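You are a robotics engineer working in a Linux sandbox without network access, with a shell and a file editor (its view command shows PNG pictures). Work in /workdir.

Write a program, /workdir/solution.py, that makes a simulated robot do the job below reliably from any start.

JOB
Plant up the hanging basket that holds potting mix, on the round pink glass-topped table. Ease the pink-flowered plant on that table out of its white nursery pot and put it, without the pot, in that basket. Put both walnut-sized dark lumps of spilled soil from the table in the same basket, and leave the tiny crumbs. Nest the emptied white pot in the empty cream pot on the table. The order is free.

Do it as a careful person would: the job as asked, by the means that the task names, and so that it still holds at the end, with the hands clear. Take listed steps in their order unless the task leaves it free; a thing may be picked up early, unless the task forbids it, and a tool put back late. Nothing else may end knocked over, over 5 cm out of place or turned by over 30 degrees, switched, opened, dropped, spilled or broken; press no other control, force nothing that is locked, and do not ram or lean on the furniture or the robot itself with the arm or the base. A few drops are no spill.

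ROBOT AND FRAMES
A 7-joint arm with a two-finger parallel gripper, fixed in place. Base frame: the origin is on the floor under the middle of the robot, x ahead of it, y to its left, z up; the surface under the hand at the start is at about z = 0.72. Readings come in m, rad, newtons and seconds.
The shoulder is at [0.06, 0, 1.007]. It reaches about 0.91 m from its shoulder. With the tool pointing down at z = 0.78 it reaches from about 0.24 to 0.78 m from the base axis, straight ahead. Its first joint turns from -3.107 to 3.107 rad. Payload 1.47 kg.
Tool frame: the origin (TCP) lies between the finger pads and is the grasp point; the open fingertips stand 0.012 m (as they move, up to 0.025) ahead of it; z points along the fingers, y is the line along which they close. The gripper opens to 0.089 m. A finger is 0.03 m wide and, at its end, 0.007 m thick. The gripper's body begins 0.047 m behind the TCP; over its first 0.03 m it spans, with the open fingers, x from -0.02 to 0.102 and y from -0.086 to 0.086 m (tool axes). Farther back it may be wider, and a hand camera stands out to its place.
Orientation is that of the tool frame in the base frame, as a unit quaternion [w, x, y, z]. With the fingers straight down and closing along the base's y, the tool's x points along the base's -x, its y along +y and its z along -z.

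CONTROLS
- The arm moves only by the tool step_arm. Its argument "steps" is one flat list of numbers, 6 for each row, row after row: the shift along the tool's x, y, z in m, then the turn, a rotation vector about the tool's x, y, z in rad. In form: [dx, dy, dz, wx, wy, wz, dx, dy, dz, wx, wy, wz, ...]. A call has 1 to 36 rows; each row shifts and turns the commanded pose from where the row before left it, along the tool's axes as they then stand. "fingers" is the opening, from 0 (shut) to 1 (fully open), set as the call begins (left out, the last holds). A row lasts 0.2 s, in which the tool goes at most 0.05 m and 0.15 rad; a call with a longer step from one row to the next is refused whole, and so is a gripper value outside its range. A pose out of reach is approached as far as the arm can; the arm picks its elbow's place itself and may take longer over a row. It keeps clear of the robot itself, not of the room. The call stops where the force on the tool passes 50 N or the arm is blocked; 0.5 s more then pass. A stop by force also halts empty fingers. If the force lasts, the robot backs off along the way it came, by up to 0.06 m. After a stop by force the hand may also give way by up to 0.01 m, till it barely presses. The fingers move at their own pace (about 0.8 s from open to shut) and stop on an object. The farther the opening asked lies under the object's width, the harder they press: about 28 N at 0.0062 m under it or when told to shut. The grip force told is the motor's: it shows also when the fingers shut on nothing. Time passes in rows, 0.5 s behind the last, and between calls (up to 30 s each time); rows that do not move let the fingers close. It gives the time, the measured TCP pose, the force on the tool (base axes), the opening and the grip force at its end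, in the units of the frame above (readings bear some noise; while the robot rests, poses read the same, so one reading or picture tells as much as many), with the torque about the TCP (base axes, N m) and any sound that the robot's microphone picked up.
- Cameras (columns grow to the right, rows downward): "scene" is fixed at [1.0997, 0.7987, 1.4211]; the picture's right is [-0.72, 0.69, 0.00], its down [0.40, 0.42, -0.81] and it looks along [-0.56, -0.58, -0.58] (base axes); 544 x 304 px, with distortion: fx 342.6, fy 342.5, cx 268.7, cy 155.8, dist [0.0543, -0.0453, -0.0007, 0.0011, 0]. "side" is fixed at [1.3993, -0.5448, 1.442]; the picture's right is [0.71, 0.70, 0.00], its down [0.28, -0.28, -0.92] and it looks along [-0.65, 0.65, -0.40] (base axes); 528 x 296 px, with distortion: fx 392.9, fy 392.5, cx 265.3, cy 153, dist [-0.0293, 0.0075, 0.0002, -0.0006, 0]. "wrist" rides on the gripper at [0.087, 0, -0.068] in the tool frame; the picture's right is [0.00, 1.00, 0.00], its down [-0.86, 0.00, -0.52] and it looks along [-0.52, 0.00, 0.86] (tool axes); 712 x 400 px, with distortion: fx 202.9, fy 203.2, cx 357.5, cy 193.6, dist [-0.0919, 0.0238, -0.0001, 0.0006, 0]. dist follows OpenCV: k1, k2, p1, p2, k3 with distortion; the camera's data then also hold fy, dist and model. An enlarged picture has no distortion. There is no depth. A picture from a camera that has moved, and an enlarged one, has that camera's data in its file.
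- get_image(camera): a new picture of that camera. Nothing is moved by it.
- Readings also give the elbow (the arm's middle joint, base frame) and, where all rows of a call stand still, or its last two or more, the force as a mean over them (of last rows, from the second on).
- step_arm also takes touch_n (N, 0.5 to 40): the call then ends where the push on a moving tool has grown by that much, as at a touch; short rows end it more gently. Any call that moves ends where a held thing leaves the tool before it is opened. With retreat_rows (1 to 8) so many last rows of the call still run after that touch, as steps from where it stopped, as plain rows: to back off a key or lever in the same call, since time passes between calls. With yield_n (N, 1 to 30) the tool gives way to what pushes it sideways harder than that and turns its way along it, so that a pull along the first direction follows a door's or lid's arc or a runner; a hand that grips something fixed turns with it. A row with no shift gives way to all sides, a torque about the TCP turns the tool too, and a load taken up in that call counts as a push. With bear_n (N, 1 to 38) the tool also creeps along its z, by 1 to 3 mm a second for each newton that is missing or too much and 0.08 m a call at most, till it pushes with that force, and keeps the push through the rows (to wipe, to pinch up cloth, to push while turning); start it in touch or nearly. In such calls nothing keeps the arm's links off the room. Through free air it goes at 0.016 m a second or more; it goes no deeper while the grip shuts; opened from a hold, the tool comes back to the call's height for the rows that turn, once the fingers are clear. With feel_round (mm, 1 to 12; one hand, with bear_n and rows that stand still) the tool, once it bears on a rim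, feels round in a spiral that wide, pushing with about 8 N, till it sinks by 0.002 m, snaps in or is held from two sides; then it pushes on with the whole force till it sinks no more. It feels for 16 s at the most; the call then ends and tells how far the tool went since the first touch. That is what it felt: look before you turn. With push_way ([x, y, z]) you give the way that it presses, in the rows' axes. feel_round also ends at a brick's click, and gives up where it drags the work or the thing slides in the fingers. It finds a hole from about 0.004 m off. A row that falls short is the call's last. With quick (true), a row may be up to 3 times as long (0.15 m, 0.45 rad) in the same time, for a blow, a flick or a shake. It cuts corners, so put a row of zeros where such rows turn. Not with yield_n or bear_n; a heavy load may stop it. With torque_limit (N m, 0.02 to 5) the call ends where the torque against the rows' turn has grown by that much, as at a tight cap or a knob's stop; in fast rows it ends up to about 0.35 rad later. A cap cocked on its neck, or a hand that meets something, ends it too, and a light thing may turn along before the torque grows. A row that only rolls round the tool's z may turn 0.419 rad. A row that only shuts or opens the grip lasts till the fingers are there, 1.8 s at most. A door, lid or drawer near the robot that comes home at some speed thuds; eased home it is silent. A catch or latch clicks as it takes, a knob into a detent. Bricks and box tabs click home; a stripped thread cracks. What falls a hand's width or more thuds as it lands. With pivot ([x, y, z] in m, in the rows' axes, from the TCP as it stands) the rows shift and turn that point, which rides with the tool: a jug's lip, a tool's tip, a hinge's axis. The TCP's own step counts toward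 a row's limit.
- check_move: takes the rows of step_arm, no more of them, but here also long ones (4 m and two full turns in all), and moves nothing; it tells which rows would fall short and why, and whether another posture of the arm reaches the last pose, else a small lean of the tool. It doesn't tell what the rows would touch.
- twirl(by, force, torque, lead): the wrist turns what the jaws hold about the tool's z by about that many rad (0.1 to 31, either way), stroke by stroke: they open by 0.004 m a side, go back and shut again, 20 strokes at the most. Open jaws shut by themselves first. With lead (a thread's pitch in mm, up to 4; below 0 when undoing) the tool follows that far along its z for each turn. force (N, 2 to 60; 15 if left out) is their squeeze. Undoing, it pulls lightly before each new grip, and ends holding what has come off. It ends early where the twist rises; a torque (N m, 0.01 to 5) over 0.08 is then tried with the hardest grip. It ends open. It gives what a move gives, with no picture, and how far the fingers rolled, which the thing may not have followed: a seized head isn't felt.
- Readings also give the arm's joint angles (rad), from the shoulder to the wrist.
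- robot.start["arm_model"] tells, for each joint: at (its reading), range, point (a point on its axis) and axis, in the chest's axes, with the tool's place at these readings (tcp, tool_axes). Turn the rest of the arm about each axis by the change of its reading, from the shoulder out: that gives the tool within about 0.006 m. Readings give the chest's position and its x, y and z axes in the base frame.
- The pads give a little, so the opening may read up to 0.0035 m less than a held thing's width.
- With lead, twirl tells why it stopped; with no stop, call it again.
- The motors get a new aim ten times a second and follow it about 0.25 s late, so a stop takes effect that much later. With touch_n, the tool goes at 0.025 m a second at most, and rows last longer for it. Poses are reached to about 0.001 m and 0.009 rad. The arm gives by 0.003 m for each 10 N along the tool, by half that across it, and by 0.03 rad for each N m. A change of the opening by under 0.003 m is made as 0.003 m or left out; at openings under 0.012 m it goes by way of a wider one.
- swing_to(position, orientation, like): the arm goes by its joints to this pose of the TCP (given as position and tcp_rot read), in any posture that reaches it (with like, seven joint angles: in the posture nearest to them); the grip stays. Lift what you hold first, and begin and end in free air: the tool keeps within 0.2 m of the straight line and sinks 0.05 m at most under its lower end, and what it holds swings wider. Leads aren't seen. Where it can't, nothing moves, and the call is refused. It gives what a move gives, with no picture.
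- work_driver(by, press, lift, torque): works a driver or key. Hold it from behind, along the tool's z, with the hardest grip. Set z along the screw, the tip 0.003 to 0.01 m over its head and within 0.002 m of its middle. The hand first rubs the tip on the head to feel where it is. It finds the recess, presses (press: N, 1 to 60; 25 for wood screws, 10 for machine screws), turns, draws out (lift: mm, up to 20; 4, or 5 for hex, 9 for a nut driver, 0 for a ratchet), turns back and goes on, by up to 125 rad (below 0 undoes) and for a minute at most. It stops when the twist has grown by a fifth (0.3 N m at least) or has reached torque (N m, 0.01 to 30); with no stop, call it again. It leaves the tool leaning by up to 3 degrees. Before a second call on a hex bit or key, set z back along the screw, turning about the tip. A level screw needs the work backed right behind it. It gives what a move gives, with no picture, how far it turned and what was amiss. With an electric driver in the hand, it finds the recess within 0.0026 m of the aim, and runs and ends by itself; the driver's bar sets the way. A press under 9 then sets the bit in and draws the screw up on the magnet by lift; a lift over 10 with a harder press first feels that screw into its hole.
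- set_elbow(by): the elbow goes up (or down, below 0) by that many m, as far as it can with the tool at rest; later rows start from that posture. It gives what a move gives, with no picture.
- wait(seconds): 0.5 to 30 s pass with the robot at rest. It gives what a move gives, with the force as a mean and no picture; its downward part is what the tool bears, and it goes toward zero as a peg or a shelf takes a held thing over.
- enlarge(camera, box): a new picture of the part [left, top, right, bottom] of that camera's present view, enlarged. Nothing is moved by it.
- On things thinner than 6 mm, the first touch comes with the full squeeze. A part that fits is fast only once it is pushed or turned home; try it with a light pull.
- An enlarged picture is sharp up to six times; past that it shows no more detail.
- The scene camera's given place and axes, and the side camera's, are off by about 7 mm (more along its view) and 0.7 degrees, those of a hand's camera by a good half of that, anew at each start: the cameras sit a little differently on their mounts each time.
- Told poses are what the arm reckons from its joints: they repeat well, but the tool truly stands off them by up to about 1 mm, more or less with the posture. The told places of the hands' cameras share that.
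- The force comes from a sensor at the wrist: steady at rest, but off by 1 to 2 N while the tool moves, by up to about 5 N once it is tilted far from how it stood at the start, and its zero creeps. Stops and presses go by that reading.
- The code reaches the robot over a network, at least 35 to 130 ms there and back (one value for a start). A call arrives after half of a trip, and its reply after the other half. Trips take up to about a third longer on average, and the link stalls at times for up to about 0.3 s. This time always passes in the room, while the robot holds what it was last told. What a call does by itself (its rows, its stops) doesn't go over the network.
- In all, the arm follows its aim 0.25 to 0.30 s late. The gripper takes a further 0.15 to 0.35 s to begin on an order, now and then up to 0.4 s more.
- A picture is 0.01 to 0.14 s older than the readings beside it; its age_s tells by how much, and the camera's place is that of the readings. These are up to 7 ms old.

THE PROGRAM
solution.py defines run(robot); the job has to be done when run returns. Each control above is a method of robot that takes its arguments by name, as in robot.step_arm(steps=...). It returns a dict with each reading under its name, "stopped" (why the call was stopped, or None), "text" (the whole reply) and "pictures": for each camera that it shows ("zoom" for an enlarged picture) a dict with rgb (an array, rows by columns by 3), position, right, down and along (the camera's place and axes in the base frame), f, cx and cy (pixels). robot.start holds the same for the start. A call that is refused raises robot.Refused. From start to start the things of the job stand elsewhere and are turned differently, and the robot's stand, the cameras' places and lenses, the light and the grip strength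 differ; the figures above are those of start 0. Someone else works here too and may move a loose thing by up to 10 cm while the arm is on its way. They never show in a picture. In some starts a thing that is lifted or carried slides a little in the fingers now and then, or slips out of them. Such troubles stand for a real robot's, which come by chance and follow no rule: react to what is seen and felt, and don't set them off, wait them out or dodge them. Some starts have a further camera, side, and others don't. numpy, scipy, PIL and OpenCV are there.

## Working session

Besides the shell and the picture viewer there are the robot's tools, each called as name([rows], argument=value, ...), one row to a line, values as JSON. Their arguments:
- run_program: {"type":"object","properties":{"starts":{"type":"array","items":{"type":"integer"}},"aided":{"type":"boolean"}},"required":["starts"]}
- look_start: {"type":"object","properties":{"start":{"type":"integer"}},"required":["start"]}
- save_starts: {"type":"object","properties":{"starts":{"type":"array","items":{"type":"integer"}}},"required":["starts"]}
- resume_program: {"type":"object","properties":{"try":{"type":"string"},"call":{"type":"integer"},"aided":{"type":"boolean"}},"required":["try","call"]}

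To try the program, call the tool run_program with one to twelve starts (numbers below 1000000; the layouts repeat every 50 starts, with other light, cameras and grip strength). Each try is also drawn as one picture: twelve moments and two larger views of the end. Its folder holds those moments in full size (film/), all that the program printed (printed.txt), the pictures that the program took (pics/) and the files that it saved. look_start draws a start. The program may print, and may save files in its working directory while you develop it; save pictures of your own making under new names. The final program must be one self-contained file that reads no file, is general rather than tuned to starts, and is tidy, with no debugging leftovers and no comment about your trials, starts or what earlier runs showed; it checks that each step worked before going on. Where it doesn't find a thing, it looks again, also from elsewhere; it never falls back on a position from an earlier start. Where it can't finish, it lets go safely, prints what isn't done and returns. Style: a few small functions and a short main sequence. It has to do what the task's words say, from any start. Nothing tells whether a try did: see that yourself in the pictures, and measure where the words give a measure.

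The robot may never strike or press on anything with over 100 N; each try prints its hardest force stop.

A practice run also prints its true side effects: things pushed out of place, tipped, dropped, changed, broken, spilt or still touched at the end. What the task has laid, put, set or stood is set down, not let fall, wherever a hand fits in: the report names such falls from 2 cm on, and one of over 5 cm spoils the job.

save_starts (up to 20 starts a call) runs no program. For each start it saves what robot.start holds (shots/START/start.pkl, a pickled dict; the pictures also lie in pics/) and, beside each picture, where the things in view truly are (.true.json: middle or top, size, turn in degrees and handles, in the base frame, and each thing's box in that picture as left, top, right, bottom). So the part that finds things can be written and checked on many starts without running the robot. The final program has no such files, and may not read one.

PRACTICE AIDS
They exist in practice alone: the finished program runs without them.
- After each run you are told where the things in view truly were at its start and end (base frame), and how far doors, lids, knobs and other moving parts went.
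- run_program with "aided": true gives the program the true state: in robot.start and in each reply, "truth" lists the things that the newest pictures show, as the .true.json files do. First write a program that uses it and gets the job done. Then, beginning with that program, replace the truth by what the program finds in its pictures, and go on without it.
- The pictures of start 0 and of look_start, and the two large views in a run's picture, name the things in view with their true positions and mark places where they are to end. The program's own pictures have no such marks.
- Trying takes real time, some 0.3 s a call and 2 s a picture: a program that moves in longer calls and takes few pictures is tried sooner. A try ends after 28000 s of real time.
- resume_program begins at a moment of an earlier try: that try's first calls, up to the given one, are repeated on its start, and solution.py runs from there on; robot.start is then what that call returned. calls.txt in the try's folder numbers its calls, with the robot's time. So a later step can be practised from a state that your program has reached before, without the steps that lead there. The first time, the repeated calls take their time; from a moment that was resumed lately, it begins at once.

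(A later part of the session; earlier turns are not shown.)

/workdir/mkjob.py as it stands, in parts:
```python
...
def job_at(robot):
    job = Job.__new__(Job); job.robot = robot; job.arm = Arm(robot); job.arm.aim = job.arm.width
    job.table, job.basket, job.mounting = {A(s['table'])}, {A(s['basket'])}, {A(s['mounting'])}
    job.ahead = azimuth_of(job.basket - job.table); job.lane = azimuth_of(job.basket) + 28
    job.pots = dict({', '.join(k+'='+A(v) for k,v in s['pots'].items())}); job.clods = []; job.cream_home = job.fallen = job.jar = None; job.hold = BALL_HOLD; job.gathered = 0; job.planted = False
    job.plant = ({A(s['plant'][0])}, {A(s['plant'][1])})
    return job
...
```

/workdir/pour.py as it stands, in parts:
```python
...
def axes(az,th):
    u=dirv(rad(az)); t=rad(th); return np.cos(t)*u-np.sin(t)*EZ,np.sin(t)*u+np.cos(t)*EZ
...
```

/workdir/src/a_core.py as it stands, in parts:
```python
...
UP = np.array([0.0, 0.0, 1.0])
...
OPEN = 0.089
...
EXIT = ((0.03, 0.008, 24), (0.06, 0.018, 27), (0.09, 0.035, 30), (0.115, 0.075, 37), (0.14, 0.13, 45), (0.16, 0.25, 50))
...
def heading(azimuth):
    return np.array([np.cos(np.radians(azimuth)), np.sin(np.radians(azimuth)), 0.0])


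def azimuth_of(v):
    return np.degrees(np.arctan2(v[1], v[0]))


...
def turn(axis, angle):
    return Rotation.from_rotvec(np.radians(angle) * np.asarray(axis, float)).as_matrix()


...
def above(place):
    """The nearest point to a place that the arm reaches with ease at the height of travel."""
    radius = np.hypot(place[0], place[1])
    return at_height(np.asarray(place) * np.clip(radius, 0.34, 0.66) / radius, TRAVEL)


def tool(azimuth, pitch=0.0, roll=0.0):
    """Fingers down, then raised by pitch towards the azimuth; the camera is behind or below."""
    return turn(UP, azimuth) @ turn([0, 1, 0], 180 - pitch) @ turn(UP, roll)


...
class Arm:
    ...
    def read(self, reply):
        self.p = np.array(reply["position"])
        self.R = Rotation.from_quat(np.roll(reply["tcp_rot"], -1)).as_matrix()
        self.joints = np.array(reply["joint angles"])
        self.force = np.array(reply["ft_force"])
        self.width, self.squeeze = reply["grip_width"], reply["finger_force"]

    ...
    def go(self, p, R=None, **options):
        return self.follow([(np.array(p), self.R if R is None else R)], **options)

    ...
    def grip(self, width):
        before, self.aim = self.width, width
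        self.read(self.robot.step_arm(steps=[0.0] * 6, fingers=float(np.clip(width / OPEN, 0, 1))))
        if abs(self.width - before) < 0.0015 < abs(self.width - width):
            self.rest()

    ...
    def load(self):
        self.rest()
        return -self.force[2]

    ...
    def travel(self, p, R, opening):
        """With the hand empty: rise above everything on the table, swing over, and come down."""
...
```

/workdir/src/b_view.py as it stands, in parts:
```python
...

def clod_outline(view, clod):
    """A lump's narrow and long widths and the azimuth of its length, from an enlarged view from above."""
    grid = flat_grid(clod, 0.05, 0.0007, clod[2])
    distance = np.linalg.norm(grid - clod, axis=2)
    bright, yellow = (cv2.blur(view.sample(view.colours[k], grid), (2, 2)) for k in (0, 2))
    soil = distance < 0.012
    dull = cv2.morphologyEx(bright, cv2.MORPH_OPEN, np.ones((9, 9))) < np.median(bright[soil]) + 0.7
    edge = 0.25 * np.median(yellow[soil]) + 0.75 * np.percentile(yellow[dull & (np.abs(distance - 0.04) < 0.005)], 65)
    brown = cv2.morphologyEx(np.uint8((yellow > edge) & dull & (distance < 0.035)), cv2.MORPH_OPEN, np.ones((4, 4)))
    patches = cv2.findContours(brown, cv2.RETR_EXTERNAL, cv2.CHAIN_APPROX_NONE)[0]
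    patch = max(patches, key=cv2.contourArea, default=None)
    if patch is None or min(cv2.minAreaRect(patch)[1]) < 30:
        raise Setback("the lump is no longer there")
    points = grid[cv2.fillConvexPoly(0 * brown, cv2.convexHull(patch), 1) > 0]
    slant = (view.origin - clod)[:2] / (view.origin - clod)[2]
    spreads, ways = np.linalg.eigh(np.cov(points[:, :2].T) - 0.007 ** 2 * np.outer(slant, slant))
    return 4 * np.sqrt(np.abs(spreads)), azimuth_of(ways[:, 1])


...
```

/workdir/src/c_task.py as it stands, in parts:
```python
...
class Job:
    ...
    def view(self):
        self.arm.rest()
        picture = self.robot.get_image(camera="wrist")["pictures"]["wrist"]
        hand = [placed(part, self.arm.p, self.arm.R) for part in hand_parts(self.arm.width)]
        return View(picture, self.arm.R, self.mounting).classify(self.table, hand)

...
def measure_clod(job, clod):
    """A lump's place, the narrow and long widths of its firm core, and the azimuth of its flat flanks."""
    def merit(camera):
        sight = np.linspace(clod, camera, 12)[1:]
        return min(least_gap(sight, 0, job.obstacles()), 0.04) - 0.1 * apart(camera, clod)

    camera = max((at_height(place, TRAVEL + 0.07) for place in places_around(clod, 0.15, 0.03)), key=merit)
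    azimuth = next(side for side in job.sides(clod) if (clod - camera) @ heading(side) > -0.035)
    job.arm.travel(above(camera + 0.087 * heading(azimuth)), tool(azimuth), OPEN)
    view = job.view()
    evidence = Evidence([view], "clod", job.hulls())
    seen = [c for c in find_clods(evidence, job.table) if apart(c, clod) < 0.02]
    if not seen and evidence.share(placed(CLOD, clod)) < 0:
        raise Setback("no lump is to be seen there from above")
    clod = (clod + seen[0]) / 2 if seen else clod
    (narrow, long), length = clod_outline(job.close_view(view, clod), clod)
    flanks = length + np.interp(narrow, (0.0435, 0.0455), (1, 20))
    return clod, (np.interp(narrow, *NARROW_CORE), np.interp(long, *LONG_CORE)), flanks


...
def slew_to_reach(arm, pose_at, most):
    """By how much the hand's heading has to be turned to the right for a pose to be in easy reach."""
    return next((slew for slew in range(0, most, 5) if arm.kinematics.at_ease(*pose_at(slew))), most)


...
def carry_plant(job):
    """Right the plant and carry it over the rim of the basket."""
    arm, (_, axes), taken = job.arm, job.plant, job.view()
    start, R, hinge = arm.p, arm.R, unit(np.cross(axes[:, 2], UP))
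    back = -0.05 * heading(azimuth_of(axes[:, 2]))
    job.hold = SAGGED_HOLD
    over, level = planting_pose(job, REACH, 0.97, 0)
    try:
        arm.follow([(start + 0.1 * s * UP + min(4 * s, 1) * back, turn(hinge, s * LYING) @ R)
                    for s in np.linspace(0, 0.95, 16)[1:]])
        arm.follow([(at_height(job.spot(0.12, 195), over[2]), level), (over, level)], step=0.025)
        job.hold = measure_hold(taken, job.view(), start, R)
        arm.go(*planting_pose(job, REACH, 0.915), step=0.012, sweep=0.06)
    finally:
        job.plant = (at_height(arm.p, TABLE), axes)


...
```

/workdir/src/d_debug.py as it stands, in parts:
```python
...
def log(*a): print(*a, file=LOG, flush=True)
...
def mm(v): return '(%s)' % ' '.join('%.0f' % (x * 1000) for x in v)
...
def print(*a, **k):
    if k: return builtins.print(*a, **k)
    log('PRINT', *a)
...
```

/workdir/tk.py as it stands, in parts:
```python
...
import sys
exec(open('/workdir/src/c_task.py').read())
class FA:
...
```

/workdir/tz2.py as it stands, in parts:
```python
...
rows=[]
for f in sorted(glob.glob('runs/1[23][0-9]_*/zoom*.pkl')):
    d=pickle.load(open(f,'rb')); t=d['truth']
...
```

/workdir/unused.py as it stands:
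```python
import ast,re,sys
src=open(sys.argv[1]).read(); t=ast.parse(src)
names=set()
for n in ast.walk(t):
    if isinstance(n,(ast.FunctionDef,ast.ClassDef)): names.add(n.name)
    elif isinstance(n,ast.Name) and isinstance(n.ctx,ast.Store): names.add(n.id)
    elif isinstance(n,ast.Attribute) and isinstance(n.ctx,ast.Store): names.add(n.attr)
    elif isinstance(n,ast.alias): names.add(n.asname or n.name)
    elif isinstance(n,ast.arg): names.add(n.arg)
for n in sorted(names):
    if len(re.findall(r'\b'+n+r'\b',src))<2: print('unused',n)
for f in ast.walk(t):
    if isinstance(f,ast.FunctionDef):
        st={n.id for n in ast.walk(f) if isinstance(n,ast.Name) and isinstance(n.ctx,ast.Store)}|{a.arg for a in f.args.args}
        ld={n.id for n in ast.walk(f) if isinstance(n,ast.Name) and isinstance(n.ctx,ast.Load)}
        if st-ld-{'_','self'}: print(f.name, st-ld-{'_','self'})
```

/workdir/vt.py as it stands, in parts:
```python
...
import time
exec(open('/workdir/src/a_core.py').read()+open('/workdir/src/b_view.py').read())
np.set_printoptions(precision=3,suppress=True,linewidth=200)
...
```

```bash
cd /workdir && cat > tz3.py <<'E'
import pickle,glob,sys,numpy as np,cv2
src=open('src/a_core.py').read()+open('src/b_view.py').read()
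Z=[(f,pickle.load(open(f,'rb'))) for f in sorted(glob.glob('runs/1[23][0-9]_*/zoom*.pkl'))]
Z=[(f,d) for f,d in Z if d['truth']['size'][0]>0]
g={}; exec(src,g); V=[g['View'](d['zoom']) for f,d in Z]
line="dull = cv2.morphologyEx(bright, cv2.MORPH_OPEN, np.ones((9, 9))) < np.median(bright[soil]) + 0.7"
for new in ["dull = cv2.morphologyEx(bright, cv2.MORPH_OPEN, np.ones((9, 9))) < np.median(bright[soil]) + 0.5",
            "dull = cv2.dilate(cv2.erode(bright, np.ones((9, 9))), np.ones((13, 13))) < np.median(bright[soil]) + 0.7",
            "dull = cv2.dilate(cv2.erode(bright, np.ones((9, 9))), np.ones((13, 13))) < np.median(bright[soil]) + 0.5",
            "dull = cv2.dilate(cv2.erode(bright, np.ones((11, 11))), np.ones((17, 17))) < np.median(bright[soil]) + 0.6",
            "dull = bright < np.median(bright[soil]) + 0.5"]:
    g={}; exec(src.replace(line,new),g); R=[]
    for (f,d),v in zip(Z,V):
        t=d['truth']; e,a=g['clod_outline'](v,d['clod']); R.append((t['size'][0],t['tilt'],*(e*1000),g['wrapped'](2*(a-t['yaw']))/2))
    R=np.array(R); print(new[7:])
    A=R[(R[:,0]==0.049)&(R[:,1]<9)]; print('  49', np.percentile(A[:,2],[0,10,50,90,100]).round(1),np.percentile(A[:,3],[0,10,50,90,100]).round(1),np.percentile(A[:,4],[0,3,10,50,90,97,100]).round())
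    print('  ',[R[k,2:].round().tolist() for k,(f,d) in enumerate(Z) if f[5:-4] in ('133_start98/zoom067','133_start104/zoom067','134_start98/zoom063','134_start98/zoom072','127_start81/zoom091')])
print([(f[5:-4],R[k,2:].round().tolist()) for k,(f,d) in enumerate(Z) if R[k,0]==0.049 and R[k,1]<9 and abs(R[k,4]+4)>13])
E
python3 tz3.py
```

```text
cv2.morphologyEx(bright, cv2.MORPH_OPEN, np.ones((9, 9))) < np.median(bright[soil]) + 0.5
  49 [44.9 45.8 46.9 49.3 50.3] [51.2 52.1 52.9 53.8 57.4] [-27. -15.  -8.  -1.  10.  18.  30.]
   [[49.0, 55.0, 25.0], [43.0, 56.0, 2.0], [45.0, 53.0, -56.0], [46.0, 57.0, 11.0], [47.0, 57.0, 11.0]]
cv2.dilate(cv2.erode(bright, np.ones((9, 9))), np.ones((13, 13))) < np.median(bright[soil]) + 0.7
  49 [44.9 45.8 46.9 49.2 50.2] [51.3 52.1 52.9 53.8 59.1] [-27. -15.  -8.  -1.   9.  21.  34.]
   [[49.0, 58.0, 22.0], [43.0, 55.0, 3.0], [45.0, 53.0, -54.0], [46.0, 56.0, 8.0], [49.0, 59.0, 32.0]]
cv2.dilate(cv2.erode(bright, np.ones((9, 9))), np.ones((13, 13))) < np.median(bright[soil]) + 0.5
  49 [44.9 45.8 46.9 49.4 50.2] [51.2 52.  52.9 53.8 57.3] [-27. -15.  -8.  -2.   8.  18.  37.]
   [[50.0, 55.0, 24.0], [43.0, 55.0, 4.0], [43.0, 50.0, -16.0], [46.0, 55.0, 6.0], [46.0, 55.0, 4.0]]
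cv2.dilate(cv2.erode(bright, np.ones((11, 11))), np.ones((17, 17))) < np.median(bright[soil]) + 0.6
  49 [44.9 45.8 46.9 49.1 50.2] [51.2 52.  52.8 53.8 58. ] [-27. -16.  -8.  -2.   8.  18.  38.]
   [[49.0, 58.0, 22.0], [43.0, 55.0, 2.0], [42.0, 50.0, -17.0], [46.0, 54.0, 4.0], [46.0, 55.0, 2.0]]
bright < np.median(bright[soil]) + 0.5
  49 [44.8 45.6 46.7 48.9 49.9] [50.9 51.8 52.7 53.4 55.8] [-28. -20. -13.  -5.   2.   8.  12.]
   [[49.0, 53.0, -1.0], [43.0, 54.0, 6.0], [44.0, 49.0, -19.0], [46.0, 56.0, 8.0], [46.0, 56.0, 7.0]]
[('121_start66/zoom069', [49.0, 53.0, -20.0]), ('121_start70/zoom132', [50.0, 53.0, 12.0]), ('121_start70/zoom168', [48.0, 51.0, 12.0]), ('123_start74/zoom071', [49.0, 53.0, -19.0]), ('134_start103/zoom106', [48.0, 53.0, -24.0]), ('134_start103/zoom123', [47.0, 53.0, -28.0])]
```

```bash
cd /workdir && python3 - <<'E'
p='src/b_view.py'; s=open(p).read()
old=s[s.index("    soil = distance < 0.012"):s.index("    patches = cv2.findContours")]
new='''    soil, around = distance < 0.012, np.abs(distance - 0.04) < 0.005
    yellow[bright > np.median(bright[soil]) + 0.5] = np.percentile(yellow[around], 30)
    edge = 0.25 * np.median(yellow[soil]) + 0.75 * np.percentile(yellow[around], 65)
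    brown = cv2.morphologyEx(np.uint8((yellow > edge) & (distance < 0.035)), cv2.MORPH_OPEN, np.ones((4, 4)))
'''
s=s.replace(old,new)
open(p,'w').write(s)
p='src/c_task.py'; s=open(p).read()
s=s.replace("(0.0435, 0.0455), (1, 20))","(0.0438, 0.0453), (1, 23))")
open(p,'w').write(s)
s=open('tz3.py').read()
i=s.index('for new in ['); j=s.index('"]:',i)+3
s=s[:i]+'for new in [line]:'+s[j:]
s=s.replace("    print('  ',[R[k,2:]","    A=R[(R[:,0]==0.041)&(R[:,1]<9)]; print('  41', np.percentile(A[:,2],[0,10,50,90,100]).round(1),np.percentile(A[:,3],[0,10,50,90,100]).round(1),np.percentile(A[:,4],[0,3,10,50,90,97,100]).round())\n    print('  ',[R[k,2:]")
open('tz3.py','w').write(s)
E
python3 tz3.py; sed -n '/^def clod_outline/,/^def find_lying/p' src/b_view.py
```

```text
cv2.morphologyEx(bright, cv2.MORPH_OPEN, np.ones((9, 9))) < np.median(bright[soil]) + 0.7
  49 [44.8 45.6 46.7 49.  49.9] [51.1 51.8 52.7 53.5 56.1] [-28. -20. -13.  -5.   2.   7.  13.]
  41 [38.7 39.8 40.8 41.6 42. ] [43.1 44.  45.1 45.9 46.2] [-14.  -1.   4.  10.  14.  17.  18.]
   [[49.0, 53.0, -1.0], [43.0, 54.0, 6.0], [44.0, 49.0, -18.0], [46.0, 56.0, 8.0], [46.0, 56.0, 6.0]]
[('121_start66/zoom069', [49.0, 53.0, -20.0]), ('121_start70/zoom132', [50.0, 53.0, 13.0]), ('121_start70/zoom168', [48.0, 51.0, 10.0]), ('123_start74/zoom071', [49.0, 53.0, -19.0]), ('134_start103/zoom106', [48.0, 53.0, -24.0]), ('134_start103/zoom123', [47.0, 53.0, -28.0])]
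def clod_outline(view, clod):
    """A lump's narrow and long widths and the azimuth of its length, from an enlarged view from above."""
    grid = flat_grid(clod, 0.05, 0.0007, clod[2])
    distance = np.linalg.norm(grid - clod, axis=2)
    bright, yellow = (cv2.blur(view.sample(view.colours[k], grid), (2, 2)) for k in (0, 2))
    soil, around = distance < 0.012, np.abs(distance - 0.04) < 0.005
    yellow[bright > np.median(bright[soil]) + 0.5] = np.percentile(yellow[around], 30)
    edge = 0.25 * np.median(yellow[soil]) + 0.75 * np.percentile(yellow[around], 65)
    brown = cv2.morphologyEx(np.uint8((yellow > edge) & (distance < 0.035)), cv2.MORPH_OPEN, np.ones((4, 4)))
    patches = cv2.findContours(brown, cv2.RETR_EXTERNAL, cv2.CHAIN_APPROX_NONE)[0]
    patch = max(patches, key=cv2.contourArea, default=None)
    if patch is None or min(cv2.minAreaRect(patch)[1]) < 30:
        raise Setback("the lump is no longer there")
    points = grid[cv2.fillConvexPoly(0 * brown, cv2.convexHull(patch), 1) > 0]
    slant = (view.origin - clod)[:2] / (view.origin - clod)[2]
    spreads, ways = np.linalg.eigh(np.cov(points[:, :2].T) - 0.007 ** 2 * np.outer(slant, slant))
    return 4 * np.sqrt(np.abs(spreads)), azimuth_of(ways[:, 1])


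def find_lying(evidence, shape, tilt, middle, radius, azimuths=range(0, 360, 30)):
```

```bash
cd /workdir && cat mkjob.py mkp.sh; cat src/p14.py | cut -c1-250; ls runs/133_start98/ | grep snap | tail -5; sed -n '/PHASE carry_plant/,/PHASE leave/p' runs/133_start98/log.txt | cut -c1-110 | sed -n 8,16p
```

```text
"""mkjob.py RUN SNAPGLOB : prints a job_at(robot) that rebuilds the Job from a snap"""
import sys,glob,pickle,numpy as np
s=pickle.load(open(sorted(glob.glob('runs/%s/snap%s.pkl'%(sys.argv[1],sys.argv[2])))[0],'rb'))
A=lambda v:'np.array(%s)'%np.round(np.array(v),5).tolist()
print(f'''
def job_at(robot):
    job = Job.__new__(Job); job.robot = robot; job.arm = Arm(robot); job.arm.aim = job.arm.width
    job.table, job.basket, job.mounting = {A(s['table'])}, {A(s['basket'])}, {A(s['mounting'])}
    job.ahead = azimuth_of(job.basket - job.table); job.lane = azimuth_of(job.basket) + 28
    job.pots = dict({', '.join(k+'='+A(v) for k,v in s['pots'].items())}); job.clods = []; job.cream_home = job.fallen = job.jar = None; job.hold = BALL_HOLD; job.gathered = 0; job.planted = False
    job.plant = ({A(s['plant'][0])}, {A(s['plant'][1])})
    return job
''')
#!/bin/bash
# mkp.sh : probe for bed_in resumes; picks the job by the hand's place
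cd /workdir
{ for k in "123_start64 23 -0.004,0.07,12.8" "123_start70 38 -0.011,0.072,8.75" "123_start73 28 -0.004,0.072,15.4"; do set -- $k
python3 mkjob.py $1 '*carry_plant' | sed "s/def job_at/def job_${1##*start}/; s/    return job/    job.branch = $2; job.hold = ($3); return job/"; done
cat <<'P'
def probe(robot):
    job = min((f(robot) for f in (job_64, job_70, job_73)), key=lambda j: apart(j.basket + 0.1 * heading(j.lane), j.arm.p))
    job.view(); bed_in(job); leave_plant(job); job.arm.travel(above(job.basket - 0.1 * heading(job.lane)), tool(job.lane + 60), OPEN); job.arm.rest(2); job.view()
P
} > src/p14.py
./b.sh a_core.py b_view.py c_task.py d_debug.py p14.py

def job_64(robot):
    job = Job.__new__(Job); job.robot = robot; job.arm = Arm(robot); job.arm.aim = job.arm.width
    job.table, job.basket, job.mounting = np.array([0.544, 0.344, 0.72]), np.array([0.6405, 0.483, 0.72]), np.array([-0.00327, 0.00596, 0.0])
    job.ahead = azimuth_of(job.basket - job.table); job.lane = azimuth_of(job.basket) + 28
    job.pots = dict(white=np.array([0.671, 0.163, 0.756])); job.clods = []; job.cream_home = job.fallen = job.jar = None; job.hold = BALL_HOLD; job.gathered = 0; job.planted = False
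    job.plant = (np.array([0.3631, 0.19274, 0.75268]), np.array([[0.28993, -0.58779, 0.75528], [0.21064, 0.80902, 0.54874], [-0.93358, 0.0, 0.35837]]))
    job.branch = 23; job.hold = (-0.004,0.07,12.8); return job


def job_70(robot):
    job = Job.__new__(Job); job.robot = robot; job.arm = Arm(robot); job.arm.aim = job.arm.width
    job.table, job.basket, job.mounting = np.array([0.58, 0.308, 0.72]), np.array([0.6805, 0.446, 0.72]), np.array([-0.0039, -0.00247, 0.0])
    job.ahead = azimuth_of(job.basket - job.table); job.lane = azimuth_of(job.basket) + 28
    job.pots = dict(white=np.array([0.7065, 0.125, 0.756])); job.clods = []; job.cream_home = job.fallen = job.jar = None; job.hold = BALL_HOLD; job.gathered = 0; job.planted = False
    job.plant = (np.array([0.40762, 0.15142, 0.75268]), np.array([[0.29356, -0.57358, 0.76474], [0.20555, 0.81915, 0.53548], [-0.93358, 0.0, 0.35837]]))
    job.branch = 38; job.hold = (-0.011,0.072,8.75); return job


def job_73(robot):
    job = Job.__new__(Job); job.robot = robot; job.arm = Arm(robot); job.arm.aim = job.arm.width
    job.table, job.basket, job.mounting = np.array([0.544, 0.272, 0.72]), np.array([0.646, 0.4165, 0.72]), np.array([-0.00374, -0.00159, 0.0])
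    job.ahead = azimuth_of(job.basket - job.table); job.lane = azimuth_of(job.basket) + 28
    job.pots = dict(white=np.array([0.673, 0.0945, 0.756])); job.clods = []; job.cream_home = job.fallen = job.jar = None; job.hold = BALL_HOLD; job.gathered = 0; job.planted = False
    job.plant = (np.array([0.36942, 0.0724, 0.75268]), np.array([[0.22795, -0.77162, 0.59383], [0.27653, 0.63608, 0.72037], [-0.93358, 0.0, 0.35837]]))
    job.branch = 28; job.hold = (-0.004,0.072,15.4); return job

def probe(robot):
    job = min((f(robot) for f in (job_64, job_70, job_73)), key=lambda j: apart(j.basket + 0.1 * heading(j.lane), j.arm.p))
    job.view(); bed_in(job); leave_plant(job); job.arm.travel(above(job.basket - 0.1 * heading(job.lane)), tool(job.lane + 60), OPEN); job.arm.rest(2); job.view()
snap39_grasp_ball.pkl
snap40_carry_plant.pkl
snap41_carry_plant.pkl
snap42_see_planted.pkl
snap43_see_planted.pkl
SEE truehold h66 dip 13.9 side -0.6
SEE hold [-0.004  0.067 14.625]
253 (724 549 915) F0,-1,-4 w83.5/18 j 0.6 0.3 1.2  pl(728 554 900 t9 y-79)
PHASE bed_in
254 (724 549 914) F0,-0,-4 w83.5/17 j 0.5 0.3 1.2 
255 (725 548 905) F1,-2,-3 w83.5/17 j 0.5 0.3 1.2 in row 5: the force on the tool chan pl(729 552 890 t10 y-78
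256 (722 548 900) F1,-2,-2 w83.3/17 j 0.5 0.3 1.2  pl(725 550 886 t14 y-77)
257 (722 545 895) F1,-3,-2 w83.3/17 j 0.5 0.4 1.1  pl(724 547 881 t15 y-77)
258 (721 545 890) F0,-1,-2 w82.8/15 j 0.5 0.4 1.1  pl(723 545 876 t15 y-76)
```

```bash
cd /workdir && { python3 mkjob.py 133_start98 '41*' | sed "s/    return job/    job.branch = 24; job.hold = (-0.004, 0.067, 14.6); return job/"; cat <<'P'
def probe(robot):
    job = job_at(robot); arm = job.arm
    arm.grip(OPEN); start, R = arm.p, arm.R
    away = 14 - slew_to_reach(arm, lambda by: (start, turn(UP, 14 - by) @ R), 10)
    arm.go(start + 0.004 * UP, turn(UP, away) @ R, sweep=0.06)
    log('away', away, job.lane, mm(job.basket))
    for back, rise, dip in ((0.008, 0.005, 22), (0.016, 0.006, 23), (0.023, 0.007, 23.5), (0.03, 0.008, 24), (0.04, 0.011, 25), (0.05, 0.015, 26)) + EXIT[1:]:
        arm.go(start - back * heading(job.lane + away) + rise * UP, tool(job.lane + away, 90 - dip), step=0.007, sweep=0.05)
        if back in (0.016, 0.04): job.view()
    arm.travel(above(job.basket - 0.1 * heading(job.lane)), tool(job.lane + 60), OPEN); job.view()
P
} > src/p17.py; ./b.sh a_core.py b_view.py c_task.py d_debug.py p17.py
```

```text
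(no output)
```

resume_program(try="133_start98", call=268, aided=true)

```text
start 98: the program ran to its end; ended at 534 s after 21 calls; force stops 0; side effects: soil clod broken; picture: runs/135_start98/film.png
truly, at the start (base frame, m): pink calibrachoa plant middle [0.413, 0.229, 0.776], turned -45.0 degrees; planted hanging basket middle [0.679, 0.45, 0.798], turned -35.0 degrees; soil clod middle [0.6, 0.069, 0.736], turned -61.0 degrees; soil clod middle [0.526, 0.127, 0.732], turned 30.0 degrees; pink calibrachoa nursery pot middle [0.413, 0.229, 0.781], turned -165.0 degrees; spare nursery pot middle [0.707, 0.128, 0.781], turned -45.0 degrees; pink calibrachoa shoots middle [0.419, 0.167, 0.896], turned to 0.1 degrees (shut 0.0, open -50.0); pink calibrachoa shoots middle [0.473, 0.225, 0.904], turned to 0.1 degrees (shut 0.0, open -50.0); pink calibrachoa shoots middle [0.343, 0.237, 0.874], turned to 0.2 degrees (shut 0.0, open -50.0); pink calibrachoa shoots middle [0.411, 0.292, 0.901], turned to 0.2 degrees (shut 0.0, open -50.0); plant label middle [0.417, 0.444, 0.89], turned 51.0 degrees; plant food jar lid middle [0.395, 0.464, 0.88], turned -39.0 degrees
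truly, at the end (base frame, m): pink calibrachoa plant middle [0.73, 0.496, 0.845], turned -62.0 degrees; planted hanging basket middle [0.679, 0.45, 0.798], turned -35.0 degrees; soil clod middle [0.603, 0.485, 0.794], turned -144.0 degrees; soil clod middle [0.599, 0.46, 0.802], turned -47.0 degrees; pink calibrachoa nursery pot middle [0.709, 0.131, 0.818], turned 169.0 degrees; spare nursery pot middle [0.71, 0.131, 0.781], turned -43.0 degrees; pink calibrachoa shoots middle [0.704, 0.476, 0.961], turned to -0.0 degrees (shut 0.0, open -50.0); pink calibrachoa shoots middle [0.756, 0.391, 0.925], turned to -0.1 degrees (shut 0.0, open -50.0); plant label middle [0.417, 0.444, 0.89], turned 51.0 degrees; plant food jar lid middle [0.395, 0.464, 0.88], turned -39.0 degrees; pink calibrachoa shoots middle [0.791, 0.503, 0.97], turned to 0.7 degrees (shut 0.0, open -50.0); pink calibrachoa shoots middle [0.823, 0.43, 0.93], turned to -3.2 degrees (shut 0.0, open -50.0); plant food jar middle [0.395, 0.464, 0.803], turned -39.0 degrees; basket hanger cord middle [0.498, 0.462, 0.723]; soil crumb middle [0.381, 0.288, 0.725], turned -45.0 degrees
truly, parts that move: pink calibrachoa shoots turns from 0 (shut) to -50 (open) degrees: 0.1 at the start, 0.1 to 0.1 on the way, 0.1 at the end; pink calibrachoa shoots turns from 0 (shut) to -50 (open) degrees: 0.1 at the start, 0.1 to 0.1 on the way, 0.1 at the end; pink calibrachoa shoots turns from 0 (shut) to -50 (open) degrees: 0.2 at the start, 0.2 to 0.2 on the way, 0.2 at the end; pink calibrachoa shoots turns from 0 (shut) to -50 (open) degrees: 0.2 at the start, 0.2 to 0.2 on the way, 0.2 at the end; pink calibrachoa shoots turns from 0 (shut) to -50 (open) degrees: -10 at the start, -10 to -10 on the way, -10 at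 the end; pink calibrachoa shoots turns from 0 (shut) to -50 (open) degrees: 0.2 at the start, 0.2 to 0.2 on the way, 0.2 at the end; pink calibrachoa shoots turns from 0 (shut) to -50 (open) degrees: 0.1 at the start, 0.1 to 0.1 on the way, 0.1 at the end; pink calibrachoa shoots turns from 0 (shut) to -50 (open) degrees: 0.2 at the start, 0.2 to 0.2 on the way, 0.2 at the end
```

```bash
cd /workdir && cut -c1-130 runs/135_start98/log.txt; python3 - <<'E'
import pickle,glob,cv2,numpy as np
ims=[pickle.load(open(f,'rb'))['pic']['rgb'] for f in sorted(glob.glob('runs/135_start98/snap*.pkl'))]
ims.append(pickle.load(open('runs/133_start95/'+sorted(x.split('/')[-1] for x in glob.glob('runs/133_start95/snap*planted.pkl'))[0],'rb'))['pic']['rgb'])
ims=[cv2.resize(i,(534,300)) for i in ims]
cv2.imwrite('o.png',np.vstack([np.hstack(ims[:2]),np.hstack(ims[2:4])])[...,::-1])
E
```

```text
START None []
1 (714 532 854) F0,-0,0 w88.7/0 j 0.4 0.5 0.8  pl(715 531 848 t10 y-76) bk(679 450 798 t0 y-35) cl49(603 484 794 t86 y-144) cl41(5
2 (712 533 853) F0,-1,1 w88.7/0 j 0.4 0.3 1.1  pl(714 533 848 t10 y-66)
away 14 61.48435608816999 (676 448 720)
3 (712 525 859) F-0,0,-1 w88.7/0 j 0.4 0.3 1.2  pl(715 529 848 t7 y-68)
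4 (710 517 860) F0,-0,-0 w88.7/0 j 0.4 0.3 1.2 
5 (710 517 860) F0,-0,-0 w88.7/0 j 0.4 0.3 1.2 
7 (708 510 860) F0,0,-0 w88.7/0 j 0.4 0.3 1.2 
8 (706 503 863) F-0,0,-0 w88.7/0 j 0.4 0.3 1.2 
9 (704 493 864) F0,-0,-1 w88.7/0 j 0.4 0.3 1.2  pl(718 528 848 t9 y-70)
10 (703 493 865) F0,-0,-0 w88.7/0 j 0.4 0.3 1.2 
12 (702 482 869) F-0,-0,-0 w88.7/0 j 0.3 0.3 1.2 
13 (699 474 872) F-0,-0,-0 w88.7/0 j 0.3 0.3 1.2  pl(721 527 848 t9 y-69)
14 (691 444 889) F-0,-0,-0 w88.7/0 j 0.3 0.3 1.3  pl(729 515 846 t18 y-71)
15 (685 422 930) F0,-0,-1 w88.7/0 j 0.4 0.1 1.5  pl(733 519 846 t21 y-73)
16 (678 396 983) F-0,-0,-0 w88.7/0 j 0.4 0.0 1.8  pl(733 506 845 t26 y-69)
17 (674 377 1105) F0,-0,-0 w88.7/0 j 0.4 -0.1 2.0  pl(730 496 845 t32 y-62)
18 (573 328 1070) F0,-0,0 w88.7/0 j 0.6 0.0 1.6 
19 (573 328 1070) F0,0,0 w88.7/0 j 0.6 0.0 1.6 
20 (573 328 1070) F0,-0,-0 w88.7/0 j 0.6 0.0 1.6 
END tilt 32 [ 0.35 -0.41  0.84]
```

View /workdir/o.png

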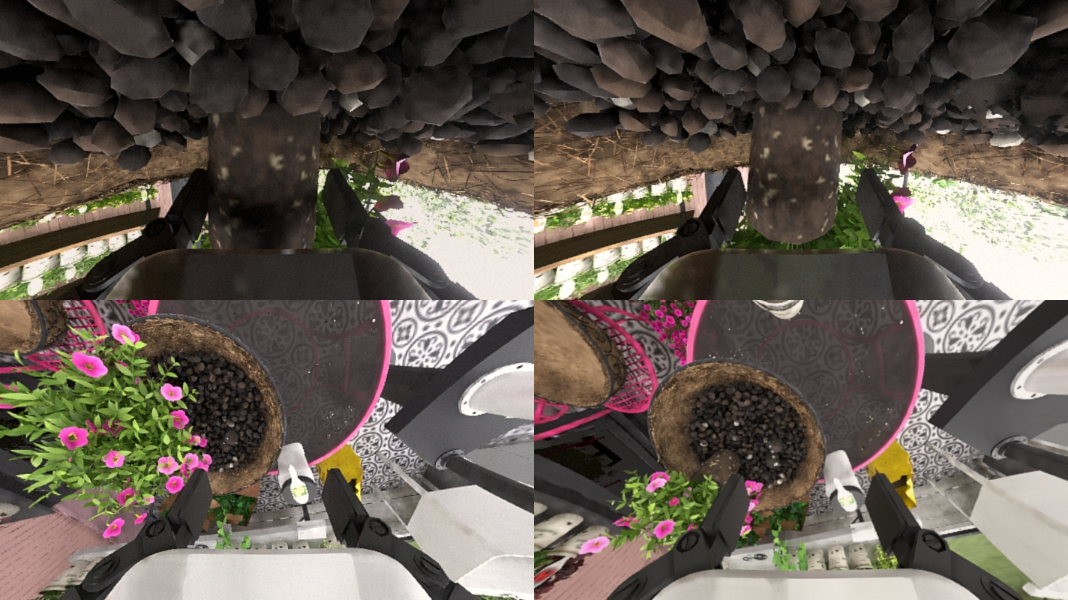

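```bash
cd /workdir && python3 - <<'E'
p='src/c_task.py'; s=open(p).read()
s=s.replace('''    back = -0.05 * heading(azimuth_of(axes[:, 2]))
''','''    back, aside = -0.05 * heading(azimuth_of(axes[:, 2])), 0.05 * hinge
''')
s=s.replace('''start + 0.1 * s * UP + min(4 * s, 1) * back, turn''','''start + 0.1 * s * UP + min(4 * s, 1) * back + s ** 2 * aside, turn''')
open(p,'w').write(s)
import numpy as np
print(np.cross([np.cos(1),np.sin(1),0.3],[0,0,1]))
E
cat > fin.sh <<'E'
#!/bin/bash
cd /workdir; cat src/a_core.py src/b_view.py src/c_task.py > solution.py; awk 'length>120{print "long", FNR}' solution.py; python3 unused.py solution.py; python3 -c "import solution"
E
chmod +x fin.sh; ./fin.sh; sed -n '/^def carry_plant/,/^def bed_in/p' solution.py
cat > tt.py <<'E'
"""tt.py 'ball x y z' 'shoot1' ... : not used"""
E
rm tt.py
```

```text
[ 0.84147098 -0.54030231  0.        ]
unused run
def carry_plant(job):
    """Right the plant and carry it over the rim of the basket."""
    arm, (_, axes), taken = job.arm, job.plant, job.view()
    start, R, hinge = arm.p, arm.R, unit(np.cross(axes[:, 2], UP))
    back, aside = -0.05 * heading(azimuth_of(axes[:, 2])), 0.05 * hinge
    job.hold = SAGGED_HOLD
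    over, level = planting_pose(job, REACH, 0.97, 0)
    try:
        arm.follow([(start + 0.1 * s * UP + min(4 * s, 1) * back + s ** 2 * aside, turn(hinge, s * LYING) @ R)
                    for s in np.linspace(0, 0.95, 16)[1:]])
        arm.follow([(at_height(job.spot(0.12, 195), over[2]), level), (over, level)], step=0.025)
        job.hold = measure_hold(taken, job.view(), start, R)
        arm.go(*planting_pose(job, REACH, 0.915), step=0.012, sweep=0.06)
    finally:
        job.plant = (at_height(arm.p, TABLE), axes)


def bed_in(job):
```

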